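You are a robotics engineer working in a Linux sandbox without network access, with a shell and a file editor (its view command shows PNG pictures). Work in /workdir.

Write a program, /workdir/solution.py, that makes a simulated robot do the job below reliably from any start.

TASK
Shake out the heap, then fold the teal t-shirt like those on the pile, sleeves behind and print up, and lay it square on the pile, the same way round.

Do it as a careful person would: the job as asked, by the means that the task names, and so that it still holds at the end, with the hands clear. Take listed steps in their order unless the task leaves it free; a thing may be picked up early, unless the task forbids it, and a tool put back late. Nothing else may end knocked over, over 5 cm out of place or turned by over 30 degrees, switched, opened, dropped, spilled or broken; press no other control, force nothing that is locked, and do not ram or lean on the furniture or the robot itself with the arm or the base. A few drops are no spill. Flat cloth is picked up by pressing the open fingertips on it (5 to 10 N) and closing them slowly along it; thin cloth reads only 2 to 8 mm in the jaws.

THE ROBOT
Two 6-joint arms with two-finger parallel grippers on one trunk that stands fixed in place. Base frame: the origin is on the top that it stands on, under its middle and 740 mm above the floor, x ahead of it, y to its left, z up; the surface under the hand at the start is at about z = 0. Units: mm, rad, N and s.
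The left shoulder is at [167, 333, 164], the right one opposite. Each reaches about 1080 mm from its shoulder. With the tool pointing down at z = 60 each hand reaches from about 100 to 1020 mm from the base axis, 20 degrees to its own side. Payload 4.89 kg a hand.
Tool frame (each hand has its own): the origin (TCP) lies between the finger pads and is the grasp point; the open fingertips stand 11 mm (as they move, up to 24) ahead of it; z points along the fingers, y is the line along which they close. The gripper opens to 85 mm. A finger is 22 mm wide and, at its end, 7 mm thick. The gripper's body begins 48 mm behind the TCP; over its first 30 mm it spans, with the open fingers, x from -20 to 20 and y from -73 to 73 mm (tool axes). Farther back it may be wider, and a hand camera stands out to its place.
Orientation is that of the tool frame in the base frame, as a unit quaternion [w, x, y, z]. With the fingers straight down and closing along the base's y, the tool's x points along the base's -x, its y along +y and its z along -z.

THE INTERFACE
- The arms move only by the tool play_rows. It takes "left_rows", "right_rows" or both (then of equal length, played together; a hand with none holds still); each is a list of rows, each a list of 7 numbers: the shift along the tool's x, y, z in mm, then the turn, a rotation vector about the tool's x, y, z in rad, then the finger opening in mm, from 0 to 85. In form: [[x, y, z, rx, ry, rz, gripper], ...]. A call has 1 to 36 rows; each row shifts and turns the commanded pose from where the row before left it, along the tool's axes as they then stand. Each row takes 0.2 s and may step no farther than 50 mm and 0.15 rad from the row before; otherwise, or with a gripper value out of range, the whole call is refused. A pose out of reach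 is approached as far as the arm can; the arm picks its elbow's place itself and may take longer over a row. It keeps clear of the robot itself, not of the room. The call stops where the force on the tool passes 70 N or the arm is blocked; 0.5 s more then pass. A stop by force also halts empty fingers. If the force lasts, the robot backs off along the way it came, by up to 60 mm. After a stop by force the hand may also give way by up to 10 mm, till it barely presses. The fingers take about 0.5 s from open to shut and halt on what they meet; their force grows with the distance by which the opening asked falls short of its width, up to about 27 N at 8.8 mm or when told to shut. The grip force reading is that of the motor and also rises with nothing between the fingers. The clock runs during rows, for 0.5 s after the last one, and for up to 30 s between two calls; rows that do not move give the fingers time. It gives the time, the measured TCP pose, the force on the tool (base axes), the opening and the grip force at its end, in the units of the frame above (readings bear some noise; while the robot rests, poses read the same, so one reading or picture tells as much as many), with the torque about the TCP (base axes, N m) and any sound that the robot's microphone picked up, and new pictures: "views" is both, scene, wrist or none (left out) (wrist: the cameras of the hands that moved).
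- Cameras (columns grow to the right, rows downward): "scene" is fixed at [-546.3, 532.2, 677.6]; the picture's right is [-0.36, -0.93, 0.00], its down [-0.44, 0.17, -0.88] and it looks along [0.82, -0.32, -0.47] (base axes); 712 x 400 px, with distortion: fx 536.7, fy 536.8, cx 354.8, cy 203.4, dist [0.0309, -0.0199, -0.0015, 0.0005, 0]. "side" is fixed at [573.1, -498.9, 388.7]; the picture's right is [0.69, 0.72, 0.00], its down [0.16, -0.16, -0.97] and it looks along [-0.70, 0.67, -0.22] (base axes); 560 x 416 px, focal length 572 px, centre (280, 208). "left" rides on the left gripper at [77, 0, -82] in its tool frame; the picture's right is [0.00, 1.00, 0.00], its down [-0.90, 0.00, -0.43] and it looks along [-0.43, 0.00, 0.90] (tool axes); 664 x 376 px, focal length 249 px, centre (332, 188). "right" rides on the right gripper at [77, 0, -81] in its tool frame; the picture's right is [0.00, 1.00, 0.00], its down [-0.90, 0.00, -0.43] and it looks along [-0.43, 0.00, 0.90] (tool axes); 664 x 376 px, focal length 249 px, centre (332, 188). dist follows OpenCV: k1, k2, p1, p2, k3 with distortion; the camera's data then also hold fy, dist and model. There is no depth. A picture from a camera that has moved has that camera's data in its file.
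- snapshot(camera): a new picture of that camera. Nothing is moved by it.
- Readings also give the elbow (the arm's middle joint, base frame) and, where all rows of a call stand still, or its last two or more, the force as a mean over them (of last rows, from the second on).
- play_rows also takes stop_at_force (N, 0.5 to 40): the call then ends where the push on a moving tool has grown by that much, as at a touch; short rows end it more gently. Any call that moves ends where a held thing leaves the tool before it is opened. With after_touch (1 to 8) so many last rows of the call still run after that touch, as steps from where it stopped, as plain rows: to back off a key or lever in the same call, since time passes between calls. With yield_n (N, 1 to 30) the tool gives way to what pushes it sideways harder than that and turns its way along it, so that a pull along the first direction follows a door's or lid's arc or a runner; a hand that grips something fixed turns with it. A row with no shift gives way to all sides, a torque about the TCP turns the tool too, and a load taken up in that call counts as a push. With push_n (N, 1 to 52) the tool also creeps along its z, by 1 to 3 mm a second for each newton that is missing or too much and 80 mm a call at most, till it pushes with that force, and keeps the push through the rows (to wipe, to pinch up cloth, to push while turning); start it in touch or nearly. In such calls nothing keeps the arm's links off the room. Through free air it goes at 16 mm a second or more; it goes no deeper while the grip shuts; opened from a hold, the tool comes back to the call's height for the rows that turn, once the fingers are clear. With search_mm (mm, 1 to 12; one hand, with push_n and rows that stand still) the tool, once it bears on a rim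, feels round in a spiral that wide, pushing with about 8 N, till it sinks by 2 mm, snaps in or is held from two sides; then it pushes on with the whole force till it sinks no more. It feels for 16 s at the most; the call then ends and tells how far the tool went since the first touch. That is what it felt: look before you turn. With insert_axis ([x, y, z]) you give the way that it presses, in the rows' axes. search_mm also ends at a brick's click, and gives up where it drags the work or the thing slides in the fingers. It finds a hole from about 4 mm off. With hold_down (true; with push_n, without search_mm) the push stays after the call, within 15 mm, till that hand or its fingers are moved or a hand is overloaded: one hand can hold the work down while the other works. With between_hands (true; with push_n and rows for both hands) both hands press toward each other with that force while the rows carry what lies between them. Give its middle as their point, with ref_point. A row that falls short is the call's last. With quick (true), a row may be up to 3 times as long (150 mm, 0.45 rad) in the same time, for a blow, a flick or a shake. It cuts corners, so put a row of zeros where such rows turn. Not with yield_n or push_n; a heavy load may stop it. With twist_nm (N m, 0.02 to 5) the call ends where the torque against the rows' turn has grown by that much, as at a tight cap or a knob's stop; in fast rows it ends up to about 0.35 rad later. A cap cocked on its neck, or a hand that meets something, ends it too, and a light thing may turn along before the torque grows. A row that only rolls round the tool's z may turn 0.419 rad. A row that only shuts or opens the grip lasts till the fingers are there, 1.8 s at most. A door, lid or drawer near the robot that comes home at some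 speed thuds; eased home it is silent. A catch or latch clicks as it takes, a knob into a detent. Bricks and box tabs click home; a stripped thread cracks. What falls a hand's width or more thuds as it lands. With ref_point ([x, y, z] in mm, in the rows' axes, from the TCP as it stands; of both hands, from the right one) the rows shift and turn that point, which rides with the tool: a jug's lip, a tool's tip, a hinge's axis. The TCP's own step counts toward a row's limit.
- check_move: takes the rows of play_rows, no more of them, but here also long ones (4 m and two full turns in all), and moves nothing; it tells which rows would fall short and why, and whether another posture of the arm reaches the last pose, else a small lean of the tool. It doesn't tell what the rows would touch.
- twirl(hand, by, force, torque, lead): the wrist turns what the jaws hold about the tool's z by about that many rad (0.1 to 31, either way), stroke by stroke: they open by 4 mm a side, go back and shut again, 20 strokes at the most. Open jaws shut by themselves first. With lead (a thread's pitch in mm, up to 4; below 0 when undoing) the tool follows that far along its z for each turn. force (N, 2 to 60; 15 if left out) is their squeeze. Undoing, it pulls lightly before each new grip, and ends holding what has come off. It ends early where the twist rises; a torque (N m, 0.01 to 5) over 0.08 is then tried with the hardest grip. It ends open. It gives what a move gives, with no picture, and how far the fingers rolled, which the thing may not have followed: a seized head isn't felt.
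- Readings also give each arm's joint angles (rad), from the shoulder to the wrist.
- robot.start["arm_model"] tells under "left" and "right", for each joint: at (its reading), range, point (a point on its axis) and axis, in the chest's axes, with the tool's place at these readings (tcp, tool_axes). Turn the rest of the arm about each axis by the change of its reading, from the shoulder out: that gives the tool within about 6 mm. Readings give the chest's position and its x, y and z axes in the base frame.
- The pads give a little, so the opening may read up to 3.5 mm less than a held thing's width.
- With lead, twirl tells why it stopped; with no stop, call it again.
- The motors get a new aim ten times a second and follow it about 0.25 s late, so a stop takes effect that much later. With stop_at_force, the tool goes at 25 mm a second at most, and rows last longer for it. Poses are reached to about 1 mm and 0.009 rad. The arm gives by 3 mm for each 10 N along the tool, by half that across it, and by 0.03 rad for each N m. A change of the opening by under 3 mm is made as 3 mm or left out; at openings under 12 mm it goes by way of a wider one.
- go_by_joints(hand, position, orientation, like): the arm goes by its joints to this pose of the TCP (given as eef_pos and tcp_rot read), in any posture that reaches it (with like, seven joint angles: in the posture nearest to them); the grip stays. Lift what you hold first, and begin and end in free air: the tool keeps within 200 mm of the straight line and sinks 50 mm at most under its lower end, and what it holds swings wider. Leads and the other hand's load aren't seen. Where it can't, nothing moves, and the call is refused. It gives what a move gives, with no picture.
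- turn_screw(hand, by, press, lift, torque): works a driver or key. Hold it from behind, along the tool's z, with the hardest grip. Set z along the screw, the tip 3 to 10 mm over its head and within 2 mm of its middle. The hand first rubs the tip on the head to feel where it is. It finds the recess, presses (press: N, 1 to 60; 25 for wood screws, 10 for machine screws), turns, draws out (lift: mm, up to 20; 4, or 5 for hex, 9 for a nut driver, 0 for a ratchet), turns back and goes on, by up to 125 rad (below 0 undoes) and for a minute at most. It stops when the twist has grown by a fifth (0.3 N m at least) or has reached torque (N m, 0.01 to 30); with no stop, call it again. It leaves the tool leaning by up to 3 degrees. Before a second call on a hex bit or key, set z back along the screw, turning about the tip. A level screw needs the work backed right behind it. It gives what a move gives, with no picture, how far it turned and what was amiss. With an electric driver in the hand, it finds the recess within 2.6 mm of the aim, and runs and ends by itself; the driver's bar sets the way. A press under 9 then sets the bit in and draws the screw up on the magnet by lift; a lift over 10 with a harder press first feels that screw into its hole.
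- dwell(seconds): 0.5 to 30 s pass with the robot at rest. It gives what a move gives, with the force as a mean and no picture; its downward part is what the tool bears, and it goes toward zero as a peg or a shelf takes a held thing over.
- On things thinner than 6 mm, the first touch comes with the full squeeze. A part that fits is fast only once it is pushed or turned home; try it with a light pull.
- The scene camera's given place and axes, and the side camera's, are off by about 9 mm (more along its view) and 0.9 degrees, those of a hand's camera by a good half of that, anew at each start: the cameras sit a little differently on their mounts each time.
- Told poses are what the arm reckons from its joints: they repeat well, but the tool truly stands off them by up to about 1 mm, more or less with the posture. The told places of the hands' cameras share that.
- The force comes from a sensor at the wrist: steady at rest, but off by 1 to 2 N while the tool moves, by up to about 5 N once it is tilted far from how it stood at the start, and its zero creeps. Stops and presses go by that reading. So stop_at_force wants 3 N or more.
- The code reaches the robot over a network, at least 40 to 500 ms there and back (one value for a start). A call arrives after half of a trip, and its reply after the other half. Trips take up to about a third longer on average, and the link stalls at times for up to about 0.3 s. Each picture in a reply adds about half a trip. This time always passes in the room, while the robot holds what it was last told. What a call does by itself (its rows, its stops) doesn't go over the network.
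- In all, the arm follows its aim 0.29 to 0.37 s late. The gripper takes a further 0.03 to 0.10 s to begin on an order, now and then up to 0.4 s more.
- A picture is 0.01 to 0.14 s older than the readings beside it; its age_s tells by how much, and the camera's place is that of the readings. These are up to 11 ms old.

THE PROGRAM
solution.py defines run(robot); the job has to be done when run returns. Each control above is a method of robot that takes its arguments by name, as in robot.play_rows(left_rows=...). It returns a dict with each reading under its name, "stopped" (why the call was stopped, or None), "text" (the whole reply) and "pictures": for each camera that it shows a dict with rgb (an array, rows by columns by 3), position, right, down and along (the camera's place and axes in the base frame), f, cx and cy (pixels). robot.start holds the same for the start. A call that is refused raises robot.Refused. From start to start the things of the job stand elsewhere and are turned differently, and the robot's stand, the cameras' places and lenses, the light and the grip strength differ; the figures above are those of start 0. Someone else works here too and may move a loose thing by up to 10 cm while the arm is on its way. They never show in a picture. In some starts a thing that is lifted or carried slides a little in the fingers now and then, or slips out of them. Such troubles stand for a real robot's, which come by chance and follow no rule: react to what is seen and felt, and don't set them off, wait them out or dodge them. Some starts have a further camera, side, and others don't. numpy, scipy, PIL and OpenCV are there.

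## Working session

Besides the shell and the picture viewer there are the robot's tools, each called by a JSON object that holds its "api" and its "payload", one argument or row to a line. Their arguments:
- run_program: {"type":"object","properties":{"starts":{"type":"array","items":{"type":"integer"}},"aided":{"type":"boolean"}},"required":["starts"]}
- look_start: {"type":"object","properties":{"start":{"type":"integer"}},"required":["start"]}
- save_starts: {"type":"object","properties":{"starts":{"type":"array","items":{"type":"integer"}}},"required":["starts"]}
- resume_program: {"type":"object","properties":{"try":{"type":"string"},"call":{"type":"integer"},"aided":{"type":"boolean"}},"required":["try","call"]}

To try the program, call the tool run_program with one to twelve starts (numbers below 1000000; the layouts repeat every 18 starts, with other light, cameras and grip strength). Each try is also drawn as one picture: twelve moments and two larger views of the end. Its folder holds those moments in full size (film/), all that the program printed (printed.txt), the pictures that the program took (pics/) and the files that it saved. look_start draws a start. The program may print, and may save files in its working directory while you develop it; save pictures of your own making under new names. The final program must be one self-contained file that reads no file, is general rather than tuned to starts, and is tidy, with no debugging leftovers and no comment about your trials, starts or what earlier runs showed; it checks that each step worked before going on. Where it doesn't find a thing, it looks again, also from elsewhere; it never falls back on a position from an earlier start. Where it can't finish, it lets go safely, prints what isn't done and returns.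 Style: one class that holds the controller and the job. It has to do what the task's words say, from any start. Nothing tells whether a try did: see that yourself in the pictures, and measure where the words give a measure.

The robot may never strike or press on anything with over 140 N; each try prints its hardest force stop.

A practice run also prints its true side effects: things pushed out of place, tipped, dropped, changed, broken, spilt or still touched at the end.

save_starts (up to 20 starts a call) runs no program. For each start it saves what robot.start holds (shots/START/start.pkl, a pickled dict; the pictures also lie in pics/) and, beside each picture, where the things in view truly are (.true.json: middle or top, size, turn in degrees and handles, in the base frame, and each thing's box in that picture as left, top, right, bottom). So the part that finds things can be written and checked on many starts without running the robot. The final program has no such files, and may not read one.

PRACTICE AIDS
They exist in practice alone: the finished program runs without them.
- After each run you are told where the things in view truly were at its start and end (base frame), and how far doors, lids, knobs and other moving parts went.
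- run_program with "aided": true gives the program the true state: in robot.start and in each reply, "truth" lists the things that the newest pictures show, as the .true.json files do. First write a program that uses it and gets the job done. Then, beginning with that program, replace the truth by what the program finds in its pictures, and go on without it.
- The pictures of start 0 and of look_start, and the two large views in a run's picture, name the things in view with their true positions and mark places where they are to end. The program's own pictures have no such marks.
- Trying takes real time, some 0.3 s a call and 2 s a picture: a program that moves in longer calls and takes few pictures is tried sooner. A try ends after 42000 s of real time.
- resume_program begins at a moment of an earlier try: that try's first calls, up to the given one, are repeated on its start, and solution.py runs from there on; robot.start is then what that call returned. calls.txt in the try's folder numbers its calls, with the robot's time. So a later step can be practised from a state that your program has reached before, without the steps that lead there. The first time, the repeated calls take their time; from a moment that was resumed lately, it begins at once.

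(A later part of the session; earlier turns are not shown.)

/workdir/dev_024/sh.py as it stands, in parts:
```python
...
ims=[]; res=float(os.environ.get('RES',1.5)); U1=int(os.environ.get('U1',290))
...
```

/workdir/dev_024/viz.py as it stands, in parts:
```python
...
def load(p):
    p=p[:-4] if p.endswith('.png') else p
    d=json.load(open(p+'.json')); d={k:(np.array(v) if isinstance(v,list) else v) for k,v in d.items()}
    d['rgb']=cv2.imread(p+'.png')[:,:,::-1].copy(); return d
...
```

```bash
cd /workdir && tail -32 runs/024_start98/log.txt | cut -c1-260; for s in 0 1 2 3 4 5 6 7 8 9 10; do python3 - <<E
import json,glob
for f in glob.glob('/workdir/shots/$s/pics/*.true.json'):
    for t in json.load(open(f))['things']:
        if 'pile' in t['name'] or 'folded' in t['name']: print($s,f[-22:],t['name'],t['centre'],t.get('yaw'))
E
done
```

```text
   T [[434,-302,74],[433,-417,71],[353,-342,75],[345,-404,80]] [434,-357,68] 0.3 98.0
#131 t=223.9 w=2836  l:[321.2,-169.2,80.2,-9.9,-0.2,-40.3] F[-1.7,0.8,1.0] M[-0.04,-0.23,0.21] g85.2 r:[382.6,-383.2,259.9,0.1,-14,-0.4] F[0.6,-0.1,-1.0] M[0.01,0.15,-0.02] g85.2
   T [[434,-302,73],[433,-417,71],[353,-342,75],[345,-404,80]] [434,-357,68] 0.3 98.0
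END b top 98.0 corners [[-121.7, -99.0], [91.4, -110.2], [108.3, 82.7], [-116.4, 102.9]] [74.0, 68.0, 80.0, 79.0] hem [[112.6, 53.6], [92.7, -59.7]] neck [103.6, -0.7] 68.0
#133 t=226.1 w=2838  l:[446.5,-44.6,420.1,-0.2,-17.9,-13.9] F[-0.8,-0.1,-0.2] M[0.02,-0.11,0.05] g85.2 r:[447,-373.6,419.8,0.2,-17.8,0.1] F[-0.3,0.5,-0.7] M[-0.08,0,0.02] g85.2
   T [[434,-302,73],[433,-417,71],[353,-342,75],[345,-404,80]] [434,-357,68] 0.3 98.0
placing rise 25.1 printed 1.07 fill 0.98 ext [-124.0, 113.0, -109.0, 105.0] mark [-72.8, 4.2] turn -0.7
>> draw_out
PINCH ('right', [292, -380, 0, 9, 0, 0, 0])
#136 t=228.6 w=2840  l:[418.9,439.7,381.2,0,0.1,-0.1] F[0.3,-0.4,0.0] M[0.07,0.02,0.0] g85.2 r:[290.5,-378.6,89.1,9.1,-0.1,0.2] F[0.4,-0.4,-0.2] M[0.06,0.09,0.0] g50.0
   T [[434,-302,73],[433,-417,71],[353,-342,75],[345,-404,80]] [434,-357,68] 0.3 98.0
#137 t=230.3 w=2867  l:[419.2,439.7,381.2,-0,0.1,0.0] F[0.3,-0.4,0.0] M[0.06,0.04,0.0] g85.2 r:[292.7,-380.4,67,9.6,0,0.0] F[0.3,-0.1,3.8] M[0.03,0.1,0.0] g50.0
   T [[434,-302,73],[433,-417,72],[352,-343,75],[346,-405,78]] [434,-357,67] 0.3 98.0
#138 t=232.6 w=2944  l:[419.2,439.7,381.2,-0,0.1,0.0] F[0.4,-0.7,-0.1] M[0.09,0.04,0.0] g85.2 r:[293.7,-381.2,69.5,9.2,-0.1,-0.5] F[1.5,-1,8.4] M[0.02,0.03,0.0] g7.6
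   T [[434,-302,73],[431,-416,74],[352,-343,76],[343,-398,78]] [432,-358,68] 0.3 106.0
#139 t=235.6 w=3018  l:[419.1,439.9,381.2,0.1,0.1,0.1] F[0.2,-0.6,0.2] M[0.09,0.03,0.01] g85.2 r:[425.2,189.7,569.4,-49.7,19.7,20.0] F[1.6,-1.9,-0.4] M[0.24,0.25,0.17] g6.8
   T [[449,282,269],[405,272,256],[472,154,524],[434,157,542]] [463,98,488] 0.1 587.0
#140 t=237.2 w=3052  l:[419.1,440,381.1,0,0.1,0.1] F[0,-0.1,0.2] M[0.02,-0.01,0.02] g85.2 r:[425.6,190.2,569.6,-49.7,20,20.3] F[0.7,-2,-1.1] M[0.25,0.11,0.13] g6.8
   T [[399,211,256],[374,180,249],[469,155,523],[434,160,541]] [453,103,481] 0.1 587.0
#141 t=240.8 w=3129  l:[419.2,439.9,381.1,0,0.1,0.0] F[0.4,-0.5,0.1] M[0.07,0.05,0.0] g85.2 r:[527,-139.4,21.5,-49.5,1.1,1.9] F[0.4,0.8,1.8] M[0.06,0.08,0.02] g6.4
   T [[467,87,2],[426,44,2],[575,-145,20],[538,-164,9]] [545,-170,1] 0.2 74.0
#142 t=242.5 w=3163  l:[419.2,439.9,381.1,0,0.1,0.0] F[0.8,0,-0.1] M[0,0.09,0.0] g85.2 r:[526.8,-146.8,66.5,-49.5,1.1,1.9] F[0.1,-0.7,-0.8] M[0.11,0.05,0.01] g32.4
   T [[467,87,2],[426,44,2],[572,-152,19],[533,-168,22]] [540,-182,1] 0.2 69.0
#144 t=244.7 w=3169  l:[447.4,-43.1,419.3,0.1,-18.1,-14.0] F[-0.6,0.2,-0.4] M[-0.04,-0.06,0.06] g85.2 r:[445.7,-371.6,420.7,-0.1,-17.9,-0.1] F[0,0.4,-0.6] M[-0.06,0.06,0.01] g85.2
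   T [[467,87,2],[426,44,2],[572,-152,19],[533,-168,22]] [540,-182,1] 0.2 69.0
placing rise 1.1 printed 0.99 fill 0.99 ext [-119.0, 114.0, -102.0, 102.0] mark [-76.4, 10.4] turn -1.6
#146 t=246.8 w=3171  l:[450.1,200.3,490.2,0.1,-9.1,0.1] F[0.2,-1.1,-0.2] M[0.17,0.03,-0.02] g85.2 r:[450.8,-79.2,490.1,-0.1,-8.9,-0.1] F[0.2,-0.8,-0.7] M[0.1,0.08,-0.02] g85.2
   T [[467,87,2],[426,44,2],[572,-152,19],[533,-168,22]] [540,-182,1] 0.2 69.0
dump 11 shake
LOOK area 37868.0 open 0.2 top 69.0 ink 1154
#148 t=248.9 w=3173  l:[420.7,439.6,379.7,-0.1,-0,-0.1] F[0.4,-0.5,-0.1] M[0.08,0.04,0.01] g85.2 r:[419.4,-360.1,379.4,0.1,-0.1,0.1] F[1.2,-0.7,-0.5] M[0.08,0.19,0.02] g85.2
   T [[467,87,2],[426,44,2],[572,-152,19],[533,-168,22]] [540,-182,1] 0.2 69.0
0 ics/000_side.true.json folded teal t-shirt [381.0, -218.0, 52.0] -70.0
0 ics/000_side.true.json folded teal t-shirt [392.0, -216.0, 31.0] -69.0
0 cs/000_scene.true.json folded teal t-shirt [381.0, -218.0, 52.0] -70.0
0 cs/000_scene.true.json folded teal t-shirt [392.0, -216.0, 31.0] -69.0
0 cs/000_right.true.json folded teal t-shirt [381.0, -218.0, 52.0] -70.0
0 cs/000_right.true.json folded teal t-shirt [392.0, -216.0, 31.0] -69.0
0 ics/000_left.true.json folded teal t-shirt [381.0, -218.0, 52.0] -70.0
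0 ics/000_left.true.json folded teal t-shirt [392.0, -216.0, 31.0] -69.0
1 ics/000_side.true.json folded teal t-shirt [270.0, -270.0, 52.0] -92.0
1 ics/000_side.true.json folded teal t-shirt [279.0, -273.0, 31.0] -91.0
1 cs/000_scene.true.json folded teal t-shirt [270.0, -270.0, 52.0] -92.0
1 cs/000_scene.true.json folded teal t-shirt [279.0, -273.0, 31.0] -91.0
1 cs/000_right.true.json folded teal t-shirt [270.0, -270.0, 52.0] -92.0
1 cs/000_right.true.json folded teal t-shirt [279.0, -273.0, 31.0] -91.0
1 ics/000_left.true.json folded teal t-shirt [270.0, -270.0, 52.0] -92.0
1 ics/000_left.true.json folded teal t-shirt [279.0, -273.0, 31.0] -91.0
2 ics/000_side.true.json folded teal t-shirt [429.0, -318.0, 52.0] -101.0
2 ics/000_side.true.json folded teal t-shirt [438.0, -329.0, 31.0] -99.0
2 ics/000_side.true.json folded teal t-shirt [433.0, -323.0, 10.0] -102.0
2 cs/000_scene.true.json folded teal t-shirt [429.0, -318.0, 52.0] -101.0
2 cs/000_scene.true.json folded teal t-shirt [438.0, -329.0, 31.0] -99.0
2 cs/000_scene.true.json folded teal t-shirt [433.0, -323.0, 10.0] -102.0
2 cs/000_right.true.json folded teal t-shirt [429.0, -318.0, 52.0] -101.0
2 cs/000_right.true.json folded teal t-shirt [438.0, -329.0, 31.0] -99.0
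2 cs/000_right.true.json folded teal t-shirt [433.0, -323.0, 10.0] -102.0
2 ics/000_left.true.json folded teal t-shirt [429.0, -318.0, 52.0] -101.0
2 ics/000_left.true.json folded teal t-shirt [438.0, -329.0, 31.0] -99.0
2 ics/000_left.true.json folded teal t-shirt [433.0, -323.0, 10.0] -102.0
3 ics/000_side.true.json folded teal t-shirt [323.0, -231.0, 52.0] -117.0
3 cs/000_scene.true.json folded teal t-shirt [323.0, -231.0, 52.0] -117.0
3 cs/000_right.true.json folded teal t-shirt [323.0, -231.0, 52.0] -117.0
3 ics/000_left.true.json folded teal t-shirt [323.0, -231.0, 52.0] -117.0
4 ics/000_side.true.json folded teal t-shirt [344.0, -334.0, 52.0] -94.0
4 ics/000_side.true.json folded teal t-shirt [353.0, -339.0, 31.0] -93.0
4 ics/000_side.true.json folded teal t-shirt [347.0, -335.0, 10.0] -96.0
4 cs/000_scene.true.json folded teal t-shirt [344.0, -334.0, 52.0] -94.0
4 cs/000_scene.true.json folded teal t-shirt [353.0, -339.0, 31.0] -93.0
4 cs/000_scene.true.json folded teal t-shirt [347.0, -335.0, 10.0] -96.0
4 cs/000_right.true.json folded teal t-shirt [344.0, -334.0, 52.0] -94.0
4 cs/000_right.true.json folded teal t-shirt [353.0, -339.0, 31.0] -93.0
4 cs/000_right.true.json folded teal t-shirt [347.0, -335.0, 10.0] -96.0
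4 ics/000_left.true.json folded teal t-shirt [344.0, -334.0, 52.0] -94.0
4 ics/000_left.true.json folded teal t-shirt [353.0, -339.0, 31.0] -93.0
4 ics/000_left.true.json folded teal t-shirt [347.0, -335.0, 10.0] -96.0
5 ics/000_side.true.json folded teal t-shirt [372.0, -346.0, 52.0] -90.0
5 ics/000_side.true.json folded teal t-shirt [384.0, -346.0, 31.0] -89.0
5 ics/000_side.true.json folded teal t-shirt [375.0, -343.0, 10.0] -91.0
5 cs/000_scene.true.json folded teal t-shirt [372.0, -346.0, 52.0] -90.0
5 cs/000_scene.true.json folded teal t-shirt [384.0, -346.0, 31.0] -89.0
5 cs/000_scene.true.json folded teal t-shirt [375.0, -343.0, 10.0] -91.0
5 cs/000_right.true.json folded teal t-shirt [372.0, -346.0, 52.0] -90.0
5 cs/000_right.true.json folded teal t-shirt [384.0, -346.0, 31.0] -89.0
5 cs/000_right.true.json folded teal t-shirt [375.0, -343.0, 10.0] -91.0
5 ics/000_left.true.json folded teal t-shirt [372.0, -346.0, 52.0] -90.0
5 ics/000_left.true.json folded teal t-shirt [384.0, -346.0, 31.0] -89.0
5 ics/000_left.true.json folded teal t-shirt [375.0, -343.0, 10.0] -91.0
6 ics/000_side.true.json folded teal t-shirt [315.0, -322.0, 52.0] -94.0
6 cs/000_scene.true.json folded teal t-shirt [315.0, -322.0, 52.0] -94.0
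6 cs/000_right.true.json folded teal t-shirt [315.0, -322.0, 52.0] -94.0
6 ics/000_left.true.json folded teal t-shirt [315.0, -322.0, 52.0] -94.0
10 ics/000_side.true.json folded teal t-shirt [298.0, -344.0, 52.0] -114.0
10 ics/000_side.true.json folded teal t-shirt [305.0, -349.0, 31.0] -113.0
10 ics/000_side.true.json folded teal t-shirt [302.0, -339.0, 10.0] -115.0
10 cs/000_scene.true.json folded teal t-shirt [298.0, -344.0, 52.0] -114.0
10 cs/000_scene.true.json folded teal t-shirt [305.0, -349.0, 31.0] -113.0
10 cs/000_scene.true.json folded teal t-shirt [302.0, -339.0, 10.0] -115.0
10 cs/000_right.true.json folded teal t-shirt [298.0, -344.0, 52.0] -114.0
10 cs/000_right.true.json folded teal t-shirt [305.0, -349.0, 31.0] -113.0
10 cs/000_right.true.json folded teal t-shirt [302.0, -339.0, 10.0] -115.0
10 ics/000_left.true.json folded teal t-shirt [298.0, -344.0, 52.0] -114.0
10 ics/000_left.true.json folded teal t-shirt [305.0, -349.0, 31.0] -113.0
10 ics/000_left.true.json folded teal t-shirt [302.0, -339.0, 10.0] -115.0
```

View /workdir/runs/024_start98/film.png

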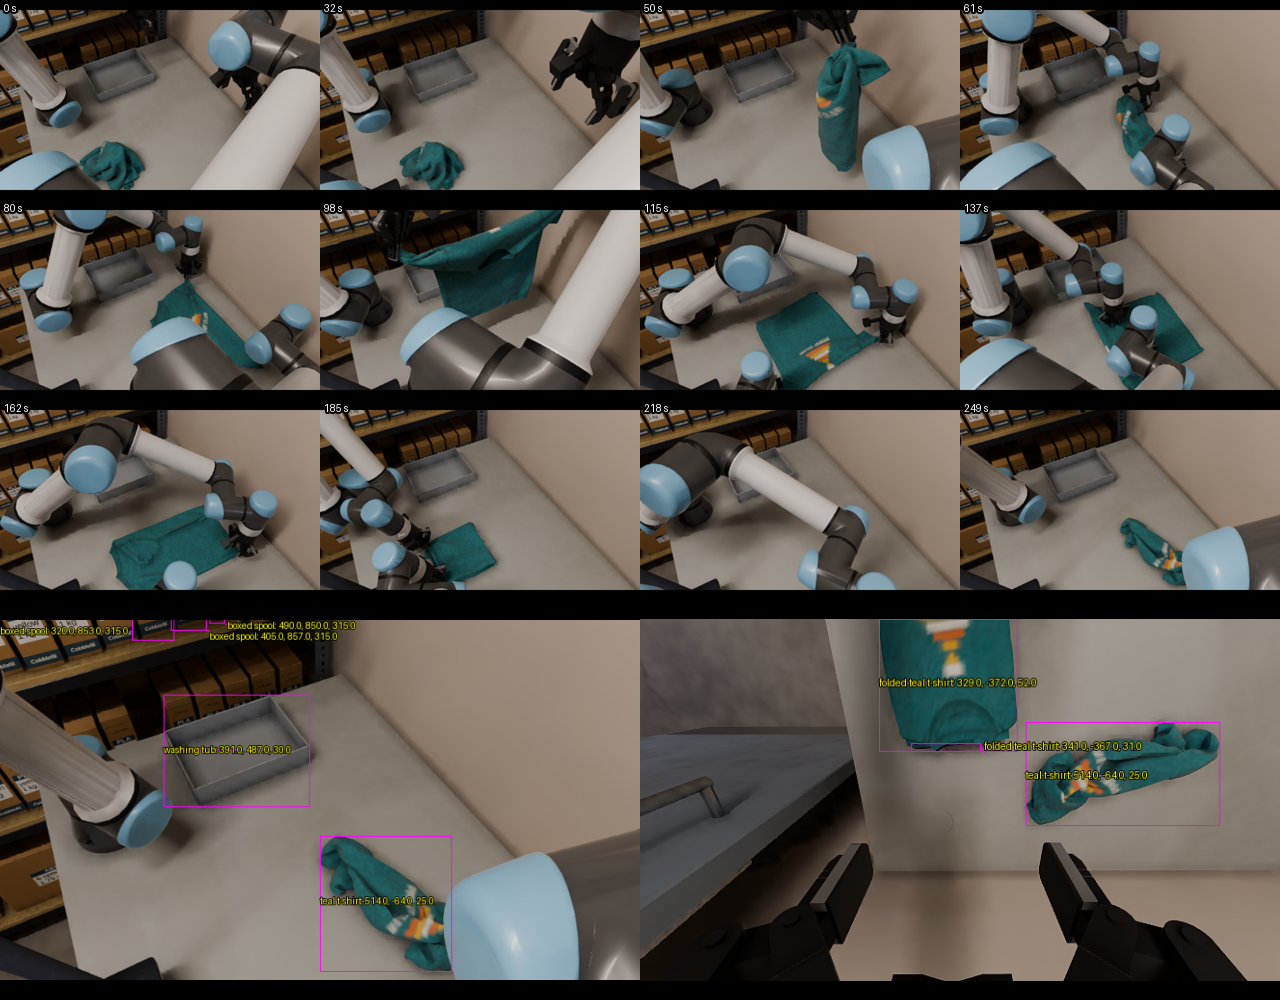

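```bash
cd /workdir && ls runs/024_start98/pics | head -20; head -12 runs/024_start98/log.txt | cut -c1-220; cat dev/mont.py; grep -l folded shots/8/pics/* shots/9/pics/* shots/7/pics/*; ls shots
```

```text
000_left.json
000_left.png
000_right.json
000_right.png
000_scene.json
000_scene.png
000_side.json
000_side.png
002_left.json
002_left.png
002_right.json
002_right.png
004_left.json
004_left.png
004_right.json
004_right.png
006_left.json
006_left.png
006_right.json
006_right.png
#2 t=1.8 w=2  l:[380.1,279.4,490.1,0.2,-20,-0.0] F[0.4,-0.1,-0.4] M[0.05,0.08,0.01] g85.2 r:[379.9,-149.9,489.9,0,-19.9,0.3] F[0,0.2,-0.6] M[-0.04,0.05,-0.01] g85.2
   T [[113,65,2],[189,83,1],[211,-38,1],[133,133,3]] [285,7,2] 0.2 128.0
#4 t=4.1 w=5  l:[330.3,330.8,329.9,-80.1,0,0.0] F[0.6,0,0.4] M[0.02,0.07,0.01] g85.2 r:[429.5,-60.9,299.9,-100,-0.1,-0.2] F[-0.1,-0.3,-0.2] M[0.02,-0.01,-0.03] g85.2
   T [[113,65,2],[189,83,1],[211,-38,1],[133,133,3]] [285,7,2] 0.2 128.0
#6 t=6.2 w=7  l:[479.9,200,400.2,-165,9.9,0.0] F[0.3,0.1,-0.2] M[-0.03,0.04,-0.01] g85.2 r:[480.6,-219.8,330.3,-149.9,-0.2,-0.2] F[0.3,-0.3,-0.5] M[0.02,0.06,-0.02] g85.2
   T [[113,65,2],[189,83,1],[211,-38,1],[133,133,3]] [285,7,2] 0.2 128.0
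#8 t=9.3 w=10  l:[430.2,159.2,260,-100.2,0,14.8] F[1.1,-0.4,0.9] M[0.04,0.15,0.03] g85.2 r:[359.8,-280.2,399.4,60,0.4,0.2] F[0.5,-0.1,-0.2] M[0.02,0.09,0.0] g85.2
   T [[113,65,2],[189,83,1],[211,-38,1],[133,133,3]] [285,7,2] 0.2 128.0
#10 t=12.2 w=13  l:[399.9,200.2,330.1,80.2,0,0.0] F[0.7,-0.6,-0.4] M[0.09,0.1,-0.01] g85.2 r:[519.9,-130.5,298.6,164.8,-0.1,0.0] F[0.1,-0.2,0.0] M[0.02,0.04,0.0] g85.2
   T [[113,65,2],[189,83,1],[211,-38,1],[133,133,3]] [285,7,2] 0.2 128.0
#12 t=15.1 w=15  l:[449.2,299.9,490.2,0.1,-9.1,-0.0] F[0.6,-0.1,-0.6] M[0.03,0.11,0.0] g85.2 r:[450.1,-199.6,490,0.1,-9.1,-0.1] F[0.8,0.6,-0.7] M[-0.08,0.14,-0.02] g85.2
   T [[113,65,2],[189,83,1],[211,-38,1],[133,133,3]] [285,7,2] 0.2 128.0
import sys, cv2, numpy as np, os
out=sys.argv[1]; cols=int(sys.argv[2]); sc=float(sys.argv[3]); fs=sys.argv[4:]
ims=[cv2.imread(f) for f in fs]
ims=[cv2.resize(i,None,fx=sc,fy=sc,interpolation=cv2.INTER_AREA if sc<1 else cv2.INTER_CUBIC) for i in ims]
g=float(os.environ.get('G',0.75))
W=max(i.shape[1] for i in ims);H=max(i.shape[0] for i in ims)
rows=(len(ims)+cols-1)//cols
M=np.zeros((rows*H,cols*W,3),np.uint8)
for k,(i,f) in enumerate(zip(ims,fs)):
    i=(255*(i/255.)**g).astype(np.uint8)
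    cv2.putText(i,os.path.basename(f)[:-4] if not os.environ.get('D') else '/'.join(f.split('/')[-3:])[:-4].replace('/pics',''),(4,14),0,0.5,(0,255,255),1)
    M[(k//cols)*H:(k//cols)*H+i.shape[0],(k%cols)*W:(k%cols)*W+i.shape[1]]=i
cv2.imwrite(out,M)
0
1
10
11
12
13
14
15
16
17
2
3
4
5
6
7
8
9
```

```bash
cd /workdir && d=runs/024_start98/pics; python3 dev/mont.py tmp/m.png 3 0.8 $d/000_right.png $d/000_side.png $d/002_right.png $d/012_right.png $d/000_left.png $d/000_scene.png; cat $d/000_right.json | head -c 600; python3 - <<E
import json,glob
for s in range(18):
  L=[]
  for f in glob.glob(f'/workdir/shots/{s}/pics/*.true.json'):
    for t in json.load(open(f))['things']:
        if 'folded' in t['name'] and t['centre'][2]>45: L.append((tuple(t['centre']),t.get('yaw')))
  print(s,set(L))
E
for s in $(seq 0 17); do for k in 0 1 2 3 4 5; do grep -h -m1 '^pile' runs/02[1-4]_start$((s+18*k))/log.txt 2>/dev/null; done | head -1 | sed "s/^/$s /" | cut -c1-50; done
```

```text
{"position": [478.9, -81.6, 435.3], "right": [0.003, 1.0, 0.0015], "down": [0.9039, -0.0034, 0.4278], "along": [0.4278, 0.0001, -0.9039], "f": 249.2, "cx": 332.0, "cy": 188.0, "age_s": 0.054}0 {((381.0, -218.0, 52.0), -70.0)}
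1 {((270.0, -270.0, 52.0), -92.0)}
2 {((429.0, -318.0, 52.0), -101.0)}
3 {((323.0, -231.0, 52.0), -117.0)}
4 {((344.0, -334.0, 52.0), -94.0)}
5 {((372.0, -346.0, 52.0), -90.0)}
6 {((315.0, -322.0, 52.0), -94.0)}
7 set()
8 set()
9 set()
10 {((298.0, -344.0, 52.0), -114.0)}
11 {((290.0, -273.0, 52.0), -90.0)}
12 set()
13 {((312.0, -374.0, 52.0), -88.0)}
14 {((246.0, -202.0, 52.0), -119.0)}
15 {((449.0, -352.0, 52.0), -74.0)}
16 {((313.0, -284.0, 52.0), -81.0)}
17 {((265.0, -257.0, 52.0), -80.0)}
0 pile [383.4, -218.6] 20.6 227.6 200.3 60.2 wall 
1 pile [273.0, -273.0] 0.0 228.9 200.0 65.9 wall 7
2 pile [430.3, -320.2] -9.5 228.5 200.3 60.9 wall 
3 pile [322.6, -232.8] -26.6 228.7 203.8 58.4 wall
4 pile [344.9, -337.1] -3.8 231.0 203.5 59.0 wall 
5 pile [375.0, -348.0] -0.0 228.9 202.1 60.9 wall 
6 pile [316.9, -324.6] -2.5 232.2 203.4 61.3 wall 
7 pile [262.1, -250.3] 18.4 229.6 200.2 62.3 wall 
8 pile [336.4, -371.4] 8.3 226.3 198.5 77.0 wall 7
9 pile [307.9, -355.4] 13.0 230.0 201.8 60.4 wall 
10 pile [297.5, -346.7] -23.6 229.7 201.8 57.7 wal
11 pile [292.0, -275.0] -0.0 226.8 200.0 62.8 wall
12 pile [375.0, -333.0] -0.0 228.9 200.0 58.8 wall
13 pile [314.3, -375.3] 2.6 229.3 202.7 61.3 wall 
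14 pile [246.1, -205.8] -28.7 228.4 202.7 58.3 wal
15 pile [452.9, -352.7] 16.5 229.2 201.8 60.9 wall
16 pile [315.7, -286.5] 11.3 230.5 201.4 61.1 wall
17 pile [266.8, -259.5] 9.2 226.9 199.8 62.7 wall [ WARN:0@0.033] global loadsave.cpp:275 findDecoder imread_('runs/024_start98/pics/012_right.png'): can't open/read file: check file path/integrity
Traceback (most recent call last):
  File "/workdir/dev/mont.py", line 4, in <module>
    ims=[cv2.resize(i,None,fx=sc,fy=sc,interpolation=cv2.INTER_AREA if sc<1 else cv2.INTER_CUBIC) for i in ims]
         ~~~~~~~~~~^^^^^^^^^^^^^^^^^^^^^^^^^^^^^^^^^^^^^^^^^^^^^^^^^^^^^^^^^^^^^^^^^^^^^^^^^^^^^^
cv2.error: OpenCV(4.12.0) /io/opencv/modules/imgproc/src/resize.cpp:4208: error: (-215:Assertion failed) !ssize.empty() in function 'resize'
```

```bash
cd /workdir && d=runs/024_start98/pics; ls $d | grep png | tr '\n' ' '; python3 dev/mont.py tmp/m.png 2 1 $d/000_right.png $d/000_side.png $d/002_right.png $d/006_right.png
```

```text
000_left.png 000_right.png 000_scene.png 000_side.png 002_left.png 002_right.png 004_left.png 004_right.png 006_left.png 006_right.png 009_left.png 009_right.png 011_left.png 011_right.png 014_left.png 014_right.png 017_left.png 017_right.png 019_left.png 019_right.png 021_left.png 021_right.png 024_left.png 024_right.png 038_left.png 038_right.png 055_left.png 055_right.png 072_left.png 072_right.png 089_left.png 089_right.png 100_left.png 100_right.png 110_left.png 110_right.png 121_left.png 121_right.png 131_left.png 131_right.png 133_left.png 133_right.png 149_left.png 149_right.png 151_left.png 151_right.png 159_left.png 159_right.png 161_left.png 161_right.png 174_left.png 174_right.png 176_left.png 176_right.png 
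```

{"api": "save_starts", "payload": {
  "starts": [98]
}}

```text
shots/98: start.pkl, pics/000_scene.true.json, pics/000_right.true.json, pics/000_left.true.json, pics/000_side.true.json
```

```bash
cd /workdir && python3 - <<E
import json,glob
for f in glob.glob(f'/workdir/shots/98/pics/*.true.json'):
    for t in json.load(open(f))['things']:
        if 'folded' in t['name']: print(f[-22:],t)
E
```

```text
(no output)
```

View /workdir/tmp/m.png

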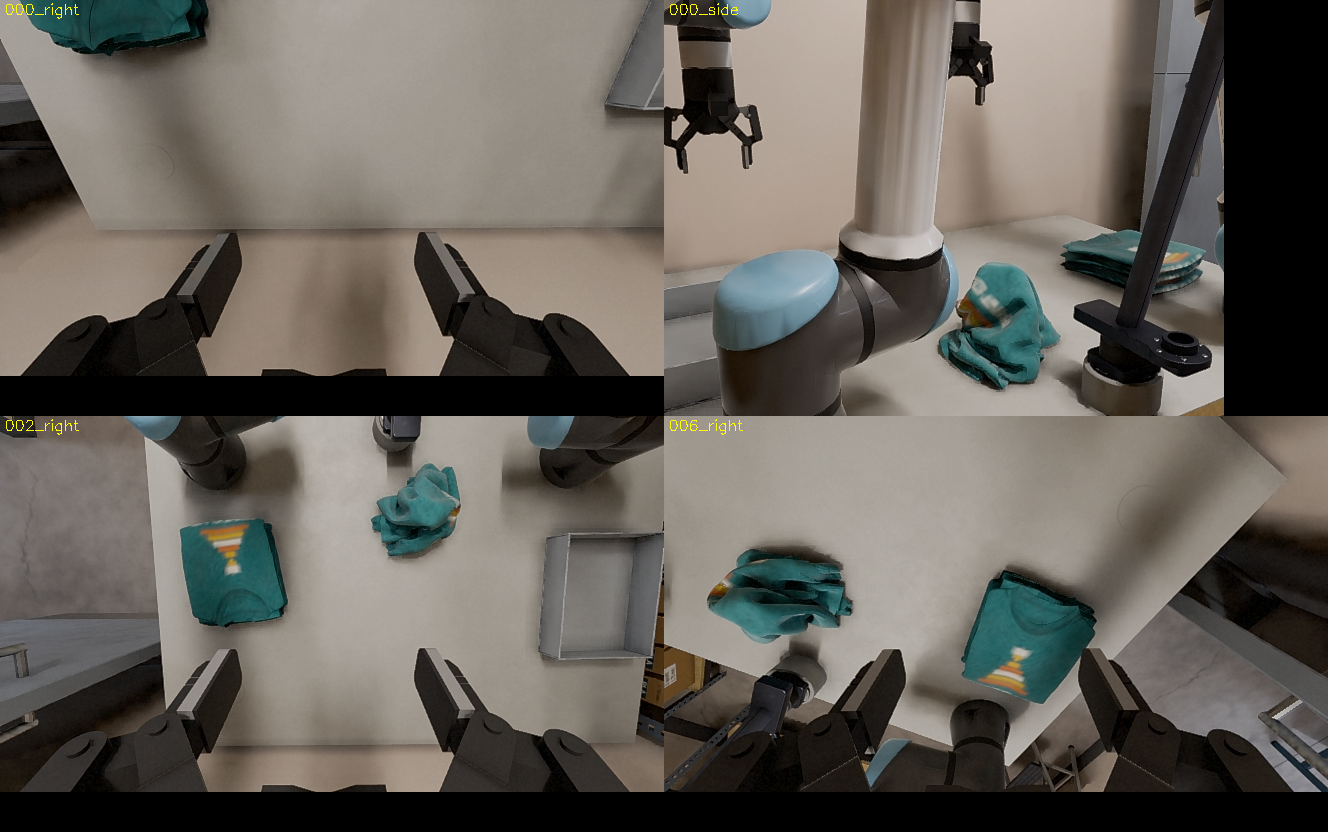

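```bash
cd /workdir && python3 - <<E
import json,cv2,numpy as np
d='runs/024_start98/pics/'; ims=[]
for n in ('000_right','002_right','176_right'):
    c=json.load(open(d+n+'.json')); im=cv2.imread(d+n+'.png'); X,Y=np.meshgrid(np.arange(520,180,-1.),np.arange(-200,-540,-1.),indexing='ij')
    D=np.dstack([X,Y,0*X+55])-c['position']; dep=D@c['along']
    o=cv2.remap(im,(c['cx']+c['f']*(D@c['right'])/dep).astype('f4'),(c['cy']+c['f']*(D@c['down'])/dep).astype('f4'),1); o[::50]=255; o[:,::50]=255; ims.append(o)
cv2.imwrite('tmp/m2.png',np.hstack(ims))
E
U1=520 RES=2 COLS=5 python3 dev/sh.py 024:96:7,8,11,12,15,16,20,21,22,23 024:100:9,10,11,19,20,21 024:104:9,10,13,14,19,20,21,22
```

```text
(no output)
```

View /workdir/tmp/m2.png

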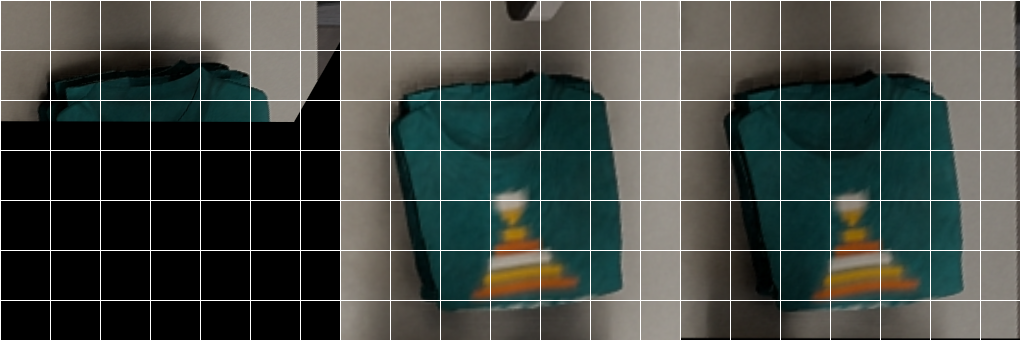

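View /workdir/tmp/m.png

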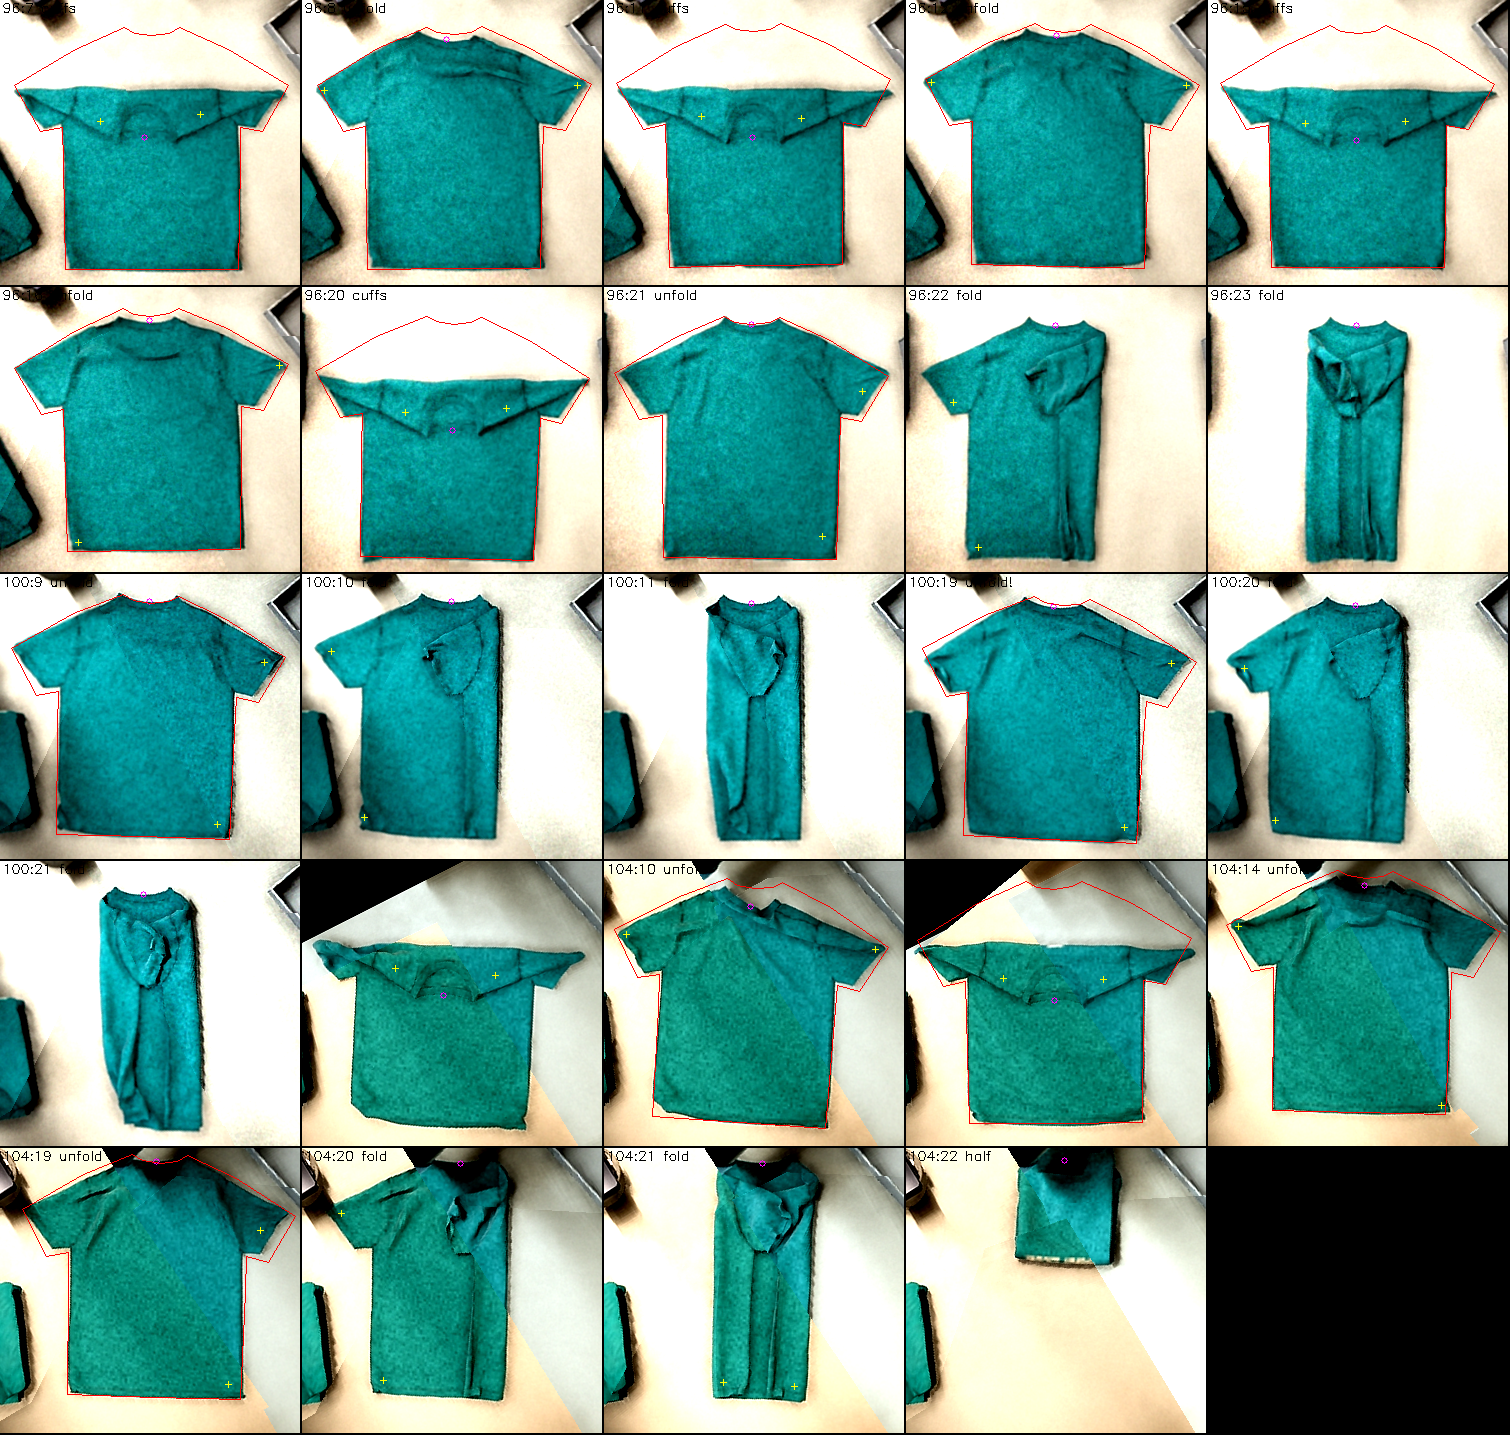

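```bash
cd /workdir && for s in 101 103; do echo == $s; grep -E '^(>>|dump|misfit|flap|TROUBLE|NOT)' runs/024_start$s/log.txt | cut -c1-130 | tr '\n' ' ' | sed 's/>>/\n>>/g'; echo; done; awk '/^dump 10 /,/^dump 11 /' runs/024_start100/log.txt | cut -c1-250; awk '/^dump 20 /,/^dump 21 /' runs/024_start100/log.txt | cut -c1-250; grep -B3 -A3 '^dump 22' runs/024_start104/log.txt | cut -c1-100
```

```text
== 101
dump 1  
>> draw_out dump 2 shake 
>> open_further dump 3 open misfit [] 59332.0 36340.0 4.0 flap ([0.06, 0.02], [[155.0, 90.0], [184.0, -109.0], [254.0, 113.0], [324.0, -85.0]]) up True 
>> lay_by_diagonal dump 4 diag misfit [] 58620.0 42244.0 0.0 
>> lay_by_cuffs dump 5 cuffs misfit [] 45952.0 29056.0 244.0 flap ([0.12, 0.15], [[139.0, 119.0], [128.0, -81.0], [247.0, 112.0], [225.0, -87.0]]) up True 
>> unfold dump 6 unfold misfit [] 7368.0 396.0 0.0 flap None up True 
>> lay_by_cuffs dump 7 cuffs misfit [] 42524.0 27728.0 92.0 flap ([0.29, 0.19], [[117.0, 75.0], [127.0, -124.0], [205.0, 79.0], [214.0, -121.0]]) up False 
>> unfold dump 8 unfold misfit [] 6788.0 2252.0 4.0 flap None up False 
>> lay_by_cuffs dump 9 cuffs misfit [] 40716.0 26984.0 0.0 flap ([0.08, 0.14], [[126.0, 113.0], [124.0, -87.0], [223.0, 113.0], [219.0, -87.0]]) up True 
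>> unfold dump 10 unfold misfit [] 2940.0 772.0 0.0 flap None up True 
>> lay_by_cuffs dump 11 cuffs misfit [] 39396.0 25896.0 0.0 flap ([0.31, 0.16], [[121.0, 90.0], [120.0, -110.0], [214.0, 88.0], [212.0, -112.0]]) up False 
>> unfold dump 12 unfold misfit [] 3508.0 588.0 0.0 
>> fold_side dump 13 fold misfit ['left'] 1460.0 200.0 0.0 
>> fold_side dump 14 fold misfit ['left', 'right'] 80.0 80.0 0.0 
>> fold_half dump 15 half misfit ['left', 'right', 'length'] 1796.0 1796.0 100.0 
>> put_on_pile dump 16 end 
>> draw_out dump 17 shake 
== 103
dump 1  
>> draw_out dump 2 shake 
>> open_further dump 3 open misfit [] 70820.0 39520.0 1928.0 flap None up True 
>> lay_by_diagonal dump 4 diag misfit [] 61052.0 41060.0 24.0 
>> lay_by_cuffs dump 5 cuffs misfit [] 64160.0 39732.0 2496.0 flap ([0.06, 0.13], [[168.0, 54.0], [194.0, -144.0], [310.0, 72.0], [329.0, -128.0]]) up False 
>> lay_by_diagonal dump 6 diag misfit [] 61696.0 42652.0 480.0 
>> lay_by_cuffs dump 7 cuffs misfit [] 44792.0 29016.0 56.0 flap ([0.06, 0.16], [[130.0, 120.0], [125.0, -80.0], [233.0, 119.0], [215.0, -80.0]]) up True 
>> unfold dump 8 unfold misfit [] 8348.0 408.0 0.0 flap None up True 
>> lay_by_cuffs dump 9 cuffs misfit [] 35796.0 24716.0 0.0 flap ([0.2, 0.12], [[114.0, 96.0], [112.0, -104.0], [192.0, 93.0], [193.0, -107.0]]) up False 
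>> unfold dump 10 unfold misfit [] 3432.0 1548.0 0.0 flap None up False 
>> lay_by_cuffs dump 11 cuffs misfit [] 39320.0 26292.0 0.0 flap ([0.1, 0.15], [[121.0, 113.0], [121.0, -87.0], [213.0, 115.0], [215.0, -85.0]]) up True 
>> unfold dump 12 unfold misfit [] 2940.0 708.0 0.0 flap None up True 
>> lay_by_cuffs dump 13 cuffs misfit [] 36532.0 25036.0 0.0 flap ([0.22, 0.18], [[113.0, 91.0], [115.0, -109.0], [199.0, 91.0], [203.0, -109.0]]) up False 
>> unfold dump 14 unfold misfit [] 1968.0 248.0 0.0 
>> fold_side dump 15 fold misfit ['left'] 2916.0 1292.0 100.0 
>> fold_side dump 16 fold misfit ['left', 'right'] 1148.0 1148.0 108.0 
>> fold_half dump 17 half misfit ['left', 'right', 'length'] 864.0 864.0 80.0 
>> put_on_pile dump 18 end 
>> draw_out dump 19 shake 
dump 10 fold
LOOK area 134476.0 open 0.7 top 23.0 ink 0
misfit ['left'] 1160.0 16.0 0.0
edges [96, 98, 99, 99, 98] [-147, -267, -175, -176, -175]
>> fold_side
NOT PERMITTED
NOT PERMITTED
NOT PERMITTED
NOT PERMITTED
NOT PERMITTED
NOT PERMITTED
NOT PERMITTED
NOT PERMITTED
PINCH ('left', [140, -142, 0, -199, -12, 4, 0]) ('right', [461, -250, 0, 59, -12, -21, 0])
#150 t=264.2 w=3208  l:[129,-154.1,24.8,-199.2,-11.8,6.2] F[-1.1,0.6,-0.5] M[-0.06,-0.13,-0.01] g32.8 r:[461.7,-251.3,25.9,58.8,-12.8,-20.7] F[1.2,-0.3,1.0] M[0.13,0.09,-0.09] g29.9
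   T [[594,-96,13],[469,-265,15],[113,-158,9],[247,23,16]] [174,116,2] 0.7 23.0
#151 t=266.2 w=3223 stopped in row 5 (right hand): the force l:[131.3,-155.9,4.3,-199,-11.3,5.4] F[-0.8,0.3,-0.3] M[-0.02,-0.09,-0.01] g33.2 r:[461.6,-249.4,6.2,59.2,-12,-20.5] F[0.8,-0.9,2.8] M[0.16,0.07,-0.08] g29.9
   T [[594,-96,13],[465,-260,11],[113,-158,10],[247,23,16]] [174,116,2] 0.7 23.0
#152 t=268.6 w=3253  l:[137.8,-144.5,3.3,-199,-9.1,8.9] F[-2.3,-0.5,6.9] M[-0.02,-0.12,-0.03] g2.7 r:[460.8,-249.8,6.4,59,-12.2,-20.3] F[1.3,0.9,6.8] M[0.21,0.15,-0.11] g5.6
   T [[594,-98,13],[457,-260,9],[118,-139,11],[249,17,16]] [175,110,2] 0.7 23.0
#153 t=271.8 w=3300  l:[281,96.4,13,-186.4,-8.5,-12.5] F[-0.9,0.3,1.1] M[-0.13,-0.14,0.02] g2.7 r:[527.1,-139.7,11.8,60.8,-9.1,-21.1] F[0.3,-1.2,4.0] M[0.18,0.12,-0.11] g3.2
   T [[599,-94,13],[522,-150,14],[261,99,19],[258,27,16]] [175,111,2] 0.5 35.0
#154 t=273.7 w=3323  l:[289.5,109.8,60.8,-186.4,-8.5,-12.4] F[-1.2,0.8,-0.6] M[-0.1,-0.14,0.04] g28.7 r:[535.2,-126.6,56.8,60.8,-9,-21.1] F[1,-0.9,0.8] M[0.19,0.08,-0.1] g29.2
   T [[598,-93,12],[528,-147,21],[280,114,32],[257,26,15]] [175,111,2] 0.5 33.0
#156 t=277.0 w=3326  l:[449.7,188.4,489.6,0.3,-9.1,-0.0] F[-0.7,0.7,-0.6] M[-0.09,-0.1,-0.01] g85.2 r:[452.2,-91,490.5,-0.1,-9.4,0.0] F[0.9,-0.4,0.1] M[0.07,0.1,-0.05] g85.2
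   T [[598,-93,12],[528,-147,21],[280,114,32],[257,26,15]] [175,111,2] 0.5 33.0
#158 t=279.1 w=3328  l:[340.7,238.3,490.3,-0.1,-23.9,-0.1] F[-1.7,1.4,-0.8] M[-0.14,-0.17,0.06] g85.2 r:[340.4,-141.9,489.9,0,-23.8,0.0] F[0.9,-0.1,0.5] M[0.03,0.06,-0.03] g85.2
   T [[598,-93,12],[528,-147,21],[280,114,32],[257,26,15]] [175,111,2] 0.5 33.0
dump 11 fold
dump 20 fold
LOOK area 131732.0 open 0.7 top 37.0 ink 0
misfit ['left'] 2200.0 284.0 0.0
edges [92, 99, 100, 103, 99] [-139, -256, -173, -173, -168]
>> fold_side
NOT PERMITTED
NOT PERMITTED
NOT PERMITTED
PINCH ('left', [176, -146, 0, -30, 0, 0, 0]) ('right', [470, -245, 0, 60, -6, -10, 0])
#275 t=482.1 w=4727  l:[165.8,-160.3,24.2,-30.4,0.5,1.4] F[0.1,0,0.5] M[0.01,0.02,0.03] g32.8 r:[473,-245.3,24.3,59.7,-6,-10.3] F[1,-0.6,1.0] M[0.13,0.09,-0.05] g29.9
   T [[594,-95,12],[492,-253,2],[146,-160,1],[238,19,22]] [178,109,2] 0.7 37.0
#276 t=484.0 w=4737 stopped in row 5 (right hand): the force l:[168.4,-160.5,2.9,-30.5,0.7,1.3] F[0.2,-0.1,0.5] M[0.01,0.03,0.0] g32.8 r:[471.1,-245.1,4.1,59.7,-5.6,-10.2] F[0.9,-0.4,2.6] M[0.1,0.1,-0.04] g29.9
   T [[594,-95,13],[493,-254,1],[147,-158,1],[238,19,22]] [178,109,2] 0.7 37.0
#277 t=486.5 w=4756  l:[175.5,-148.9,2.4,-30.6,3.4,5.1] F[0.9,0.3,4.1] M[0.01,0.08,0.0] g4.4 r:[470.9,-244.5,4.1,59.7,-5.7,-10.6] F[0.9,0.5,8.1] M[0.09,0.03,-0.05] g4.4
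   T [[594,-97,13],[483,-248,1],[148,-139,1],[241,12,21]] [178,101,2] 0.7 37.0
#278 t=489.3 w=4781  l:[299.4,68.3,12.1,-30.4,-10.3,-17.4] F[-1.8,0.4,0.8] M[-0.08,-0.22,0.12] g4.1 r:[527.7,-146.9,12.2,59.3,-10.6,-17.0] F[0.7,-1.1,3.0] M[0.17,0.13,-0.09] g4.1
   T [[603,-88,12],[541,-148,7],[275,73,25],[246,21,19]] [178,100,2] 0.5 37.0
#279 t=491.2 w=4794  l:[307.5,81.5,62.2,-30.4,-10.2,-17.2] F[-1.5,1.5,-0.5] M[-0.2,-0.17,0.08] g29.9 r:[536.3,-132.7,56.4,59.2,-10.7,-17.1] F[1.3,-0.5,0.3] M[0.11,0.13,-0.1] g29.9
   T [[603,-86,12],[543,-141,14],[275,74,32],[245,20,19]] [178,100,2] 0.5 37.0
#281 t=493.7 w=4799  l:[449.7,188.6,489.1,0.2,-9.2,-0.0] F[-1.2,0.1,-0.5] M[0,-0.13,-0.01] g85.2 r:[449.9,-92.4,490.2,0.3,-8.9,-0.3] F[0.6,0,-0.6] M[0.01,0.07,-0.04] g85.2
   T [[603,-86,12],[543,-141,14],[275,75,32],[245,20,19]] [178,100,2] 0.5 37.0
#283 t=496.0 w=4801  l:[340,237.9,490.7,-0.2,-23.8,0.0] F[-2,0.7,-0.7] M[-0.04,-0.2,0.01] g85.2 r:[339.5,-140.8,490.1,0,-23.9,0.3] F[1.9,0.3,0.4] M[-0.02,0.18,0.01] g85.2
   T [[603,-86,12],[543,-141,14],[275,75,32],[245,20,19]] [178,100,2] 0.5 37.0
dump 21 fold
   T [[124,343,2],[89,284,1],[233,303,21],[224,271,17]] [133,300,2] 0.3 39.0
#281 t=505.6 w=4960  l:[340.1,384.8,490.4,0,-24,0.1] F[1.3,1.1,-0.1] M[-0.12,0.18,0.06] g85.2 r:[340
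   T [[124,343,2],[89,284,1],[233,303,21],[224,271,17]] [133,300,2] 0.3 39.0
dump 22 half
LOOK area 44704.0 open 0.3 top 39.0 ink 0
misfit ['left', 'right', 'length'] 4196.0 4196.0 144.0
edges [113, 105, 100] [-93, -99, -95]
```

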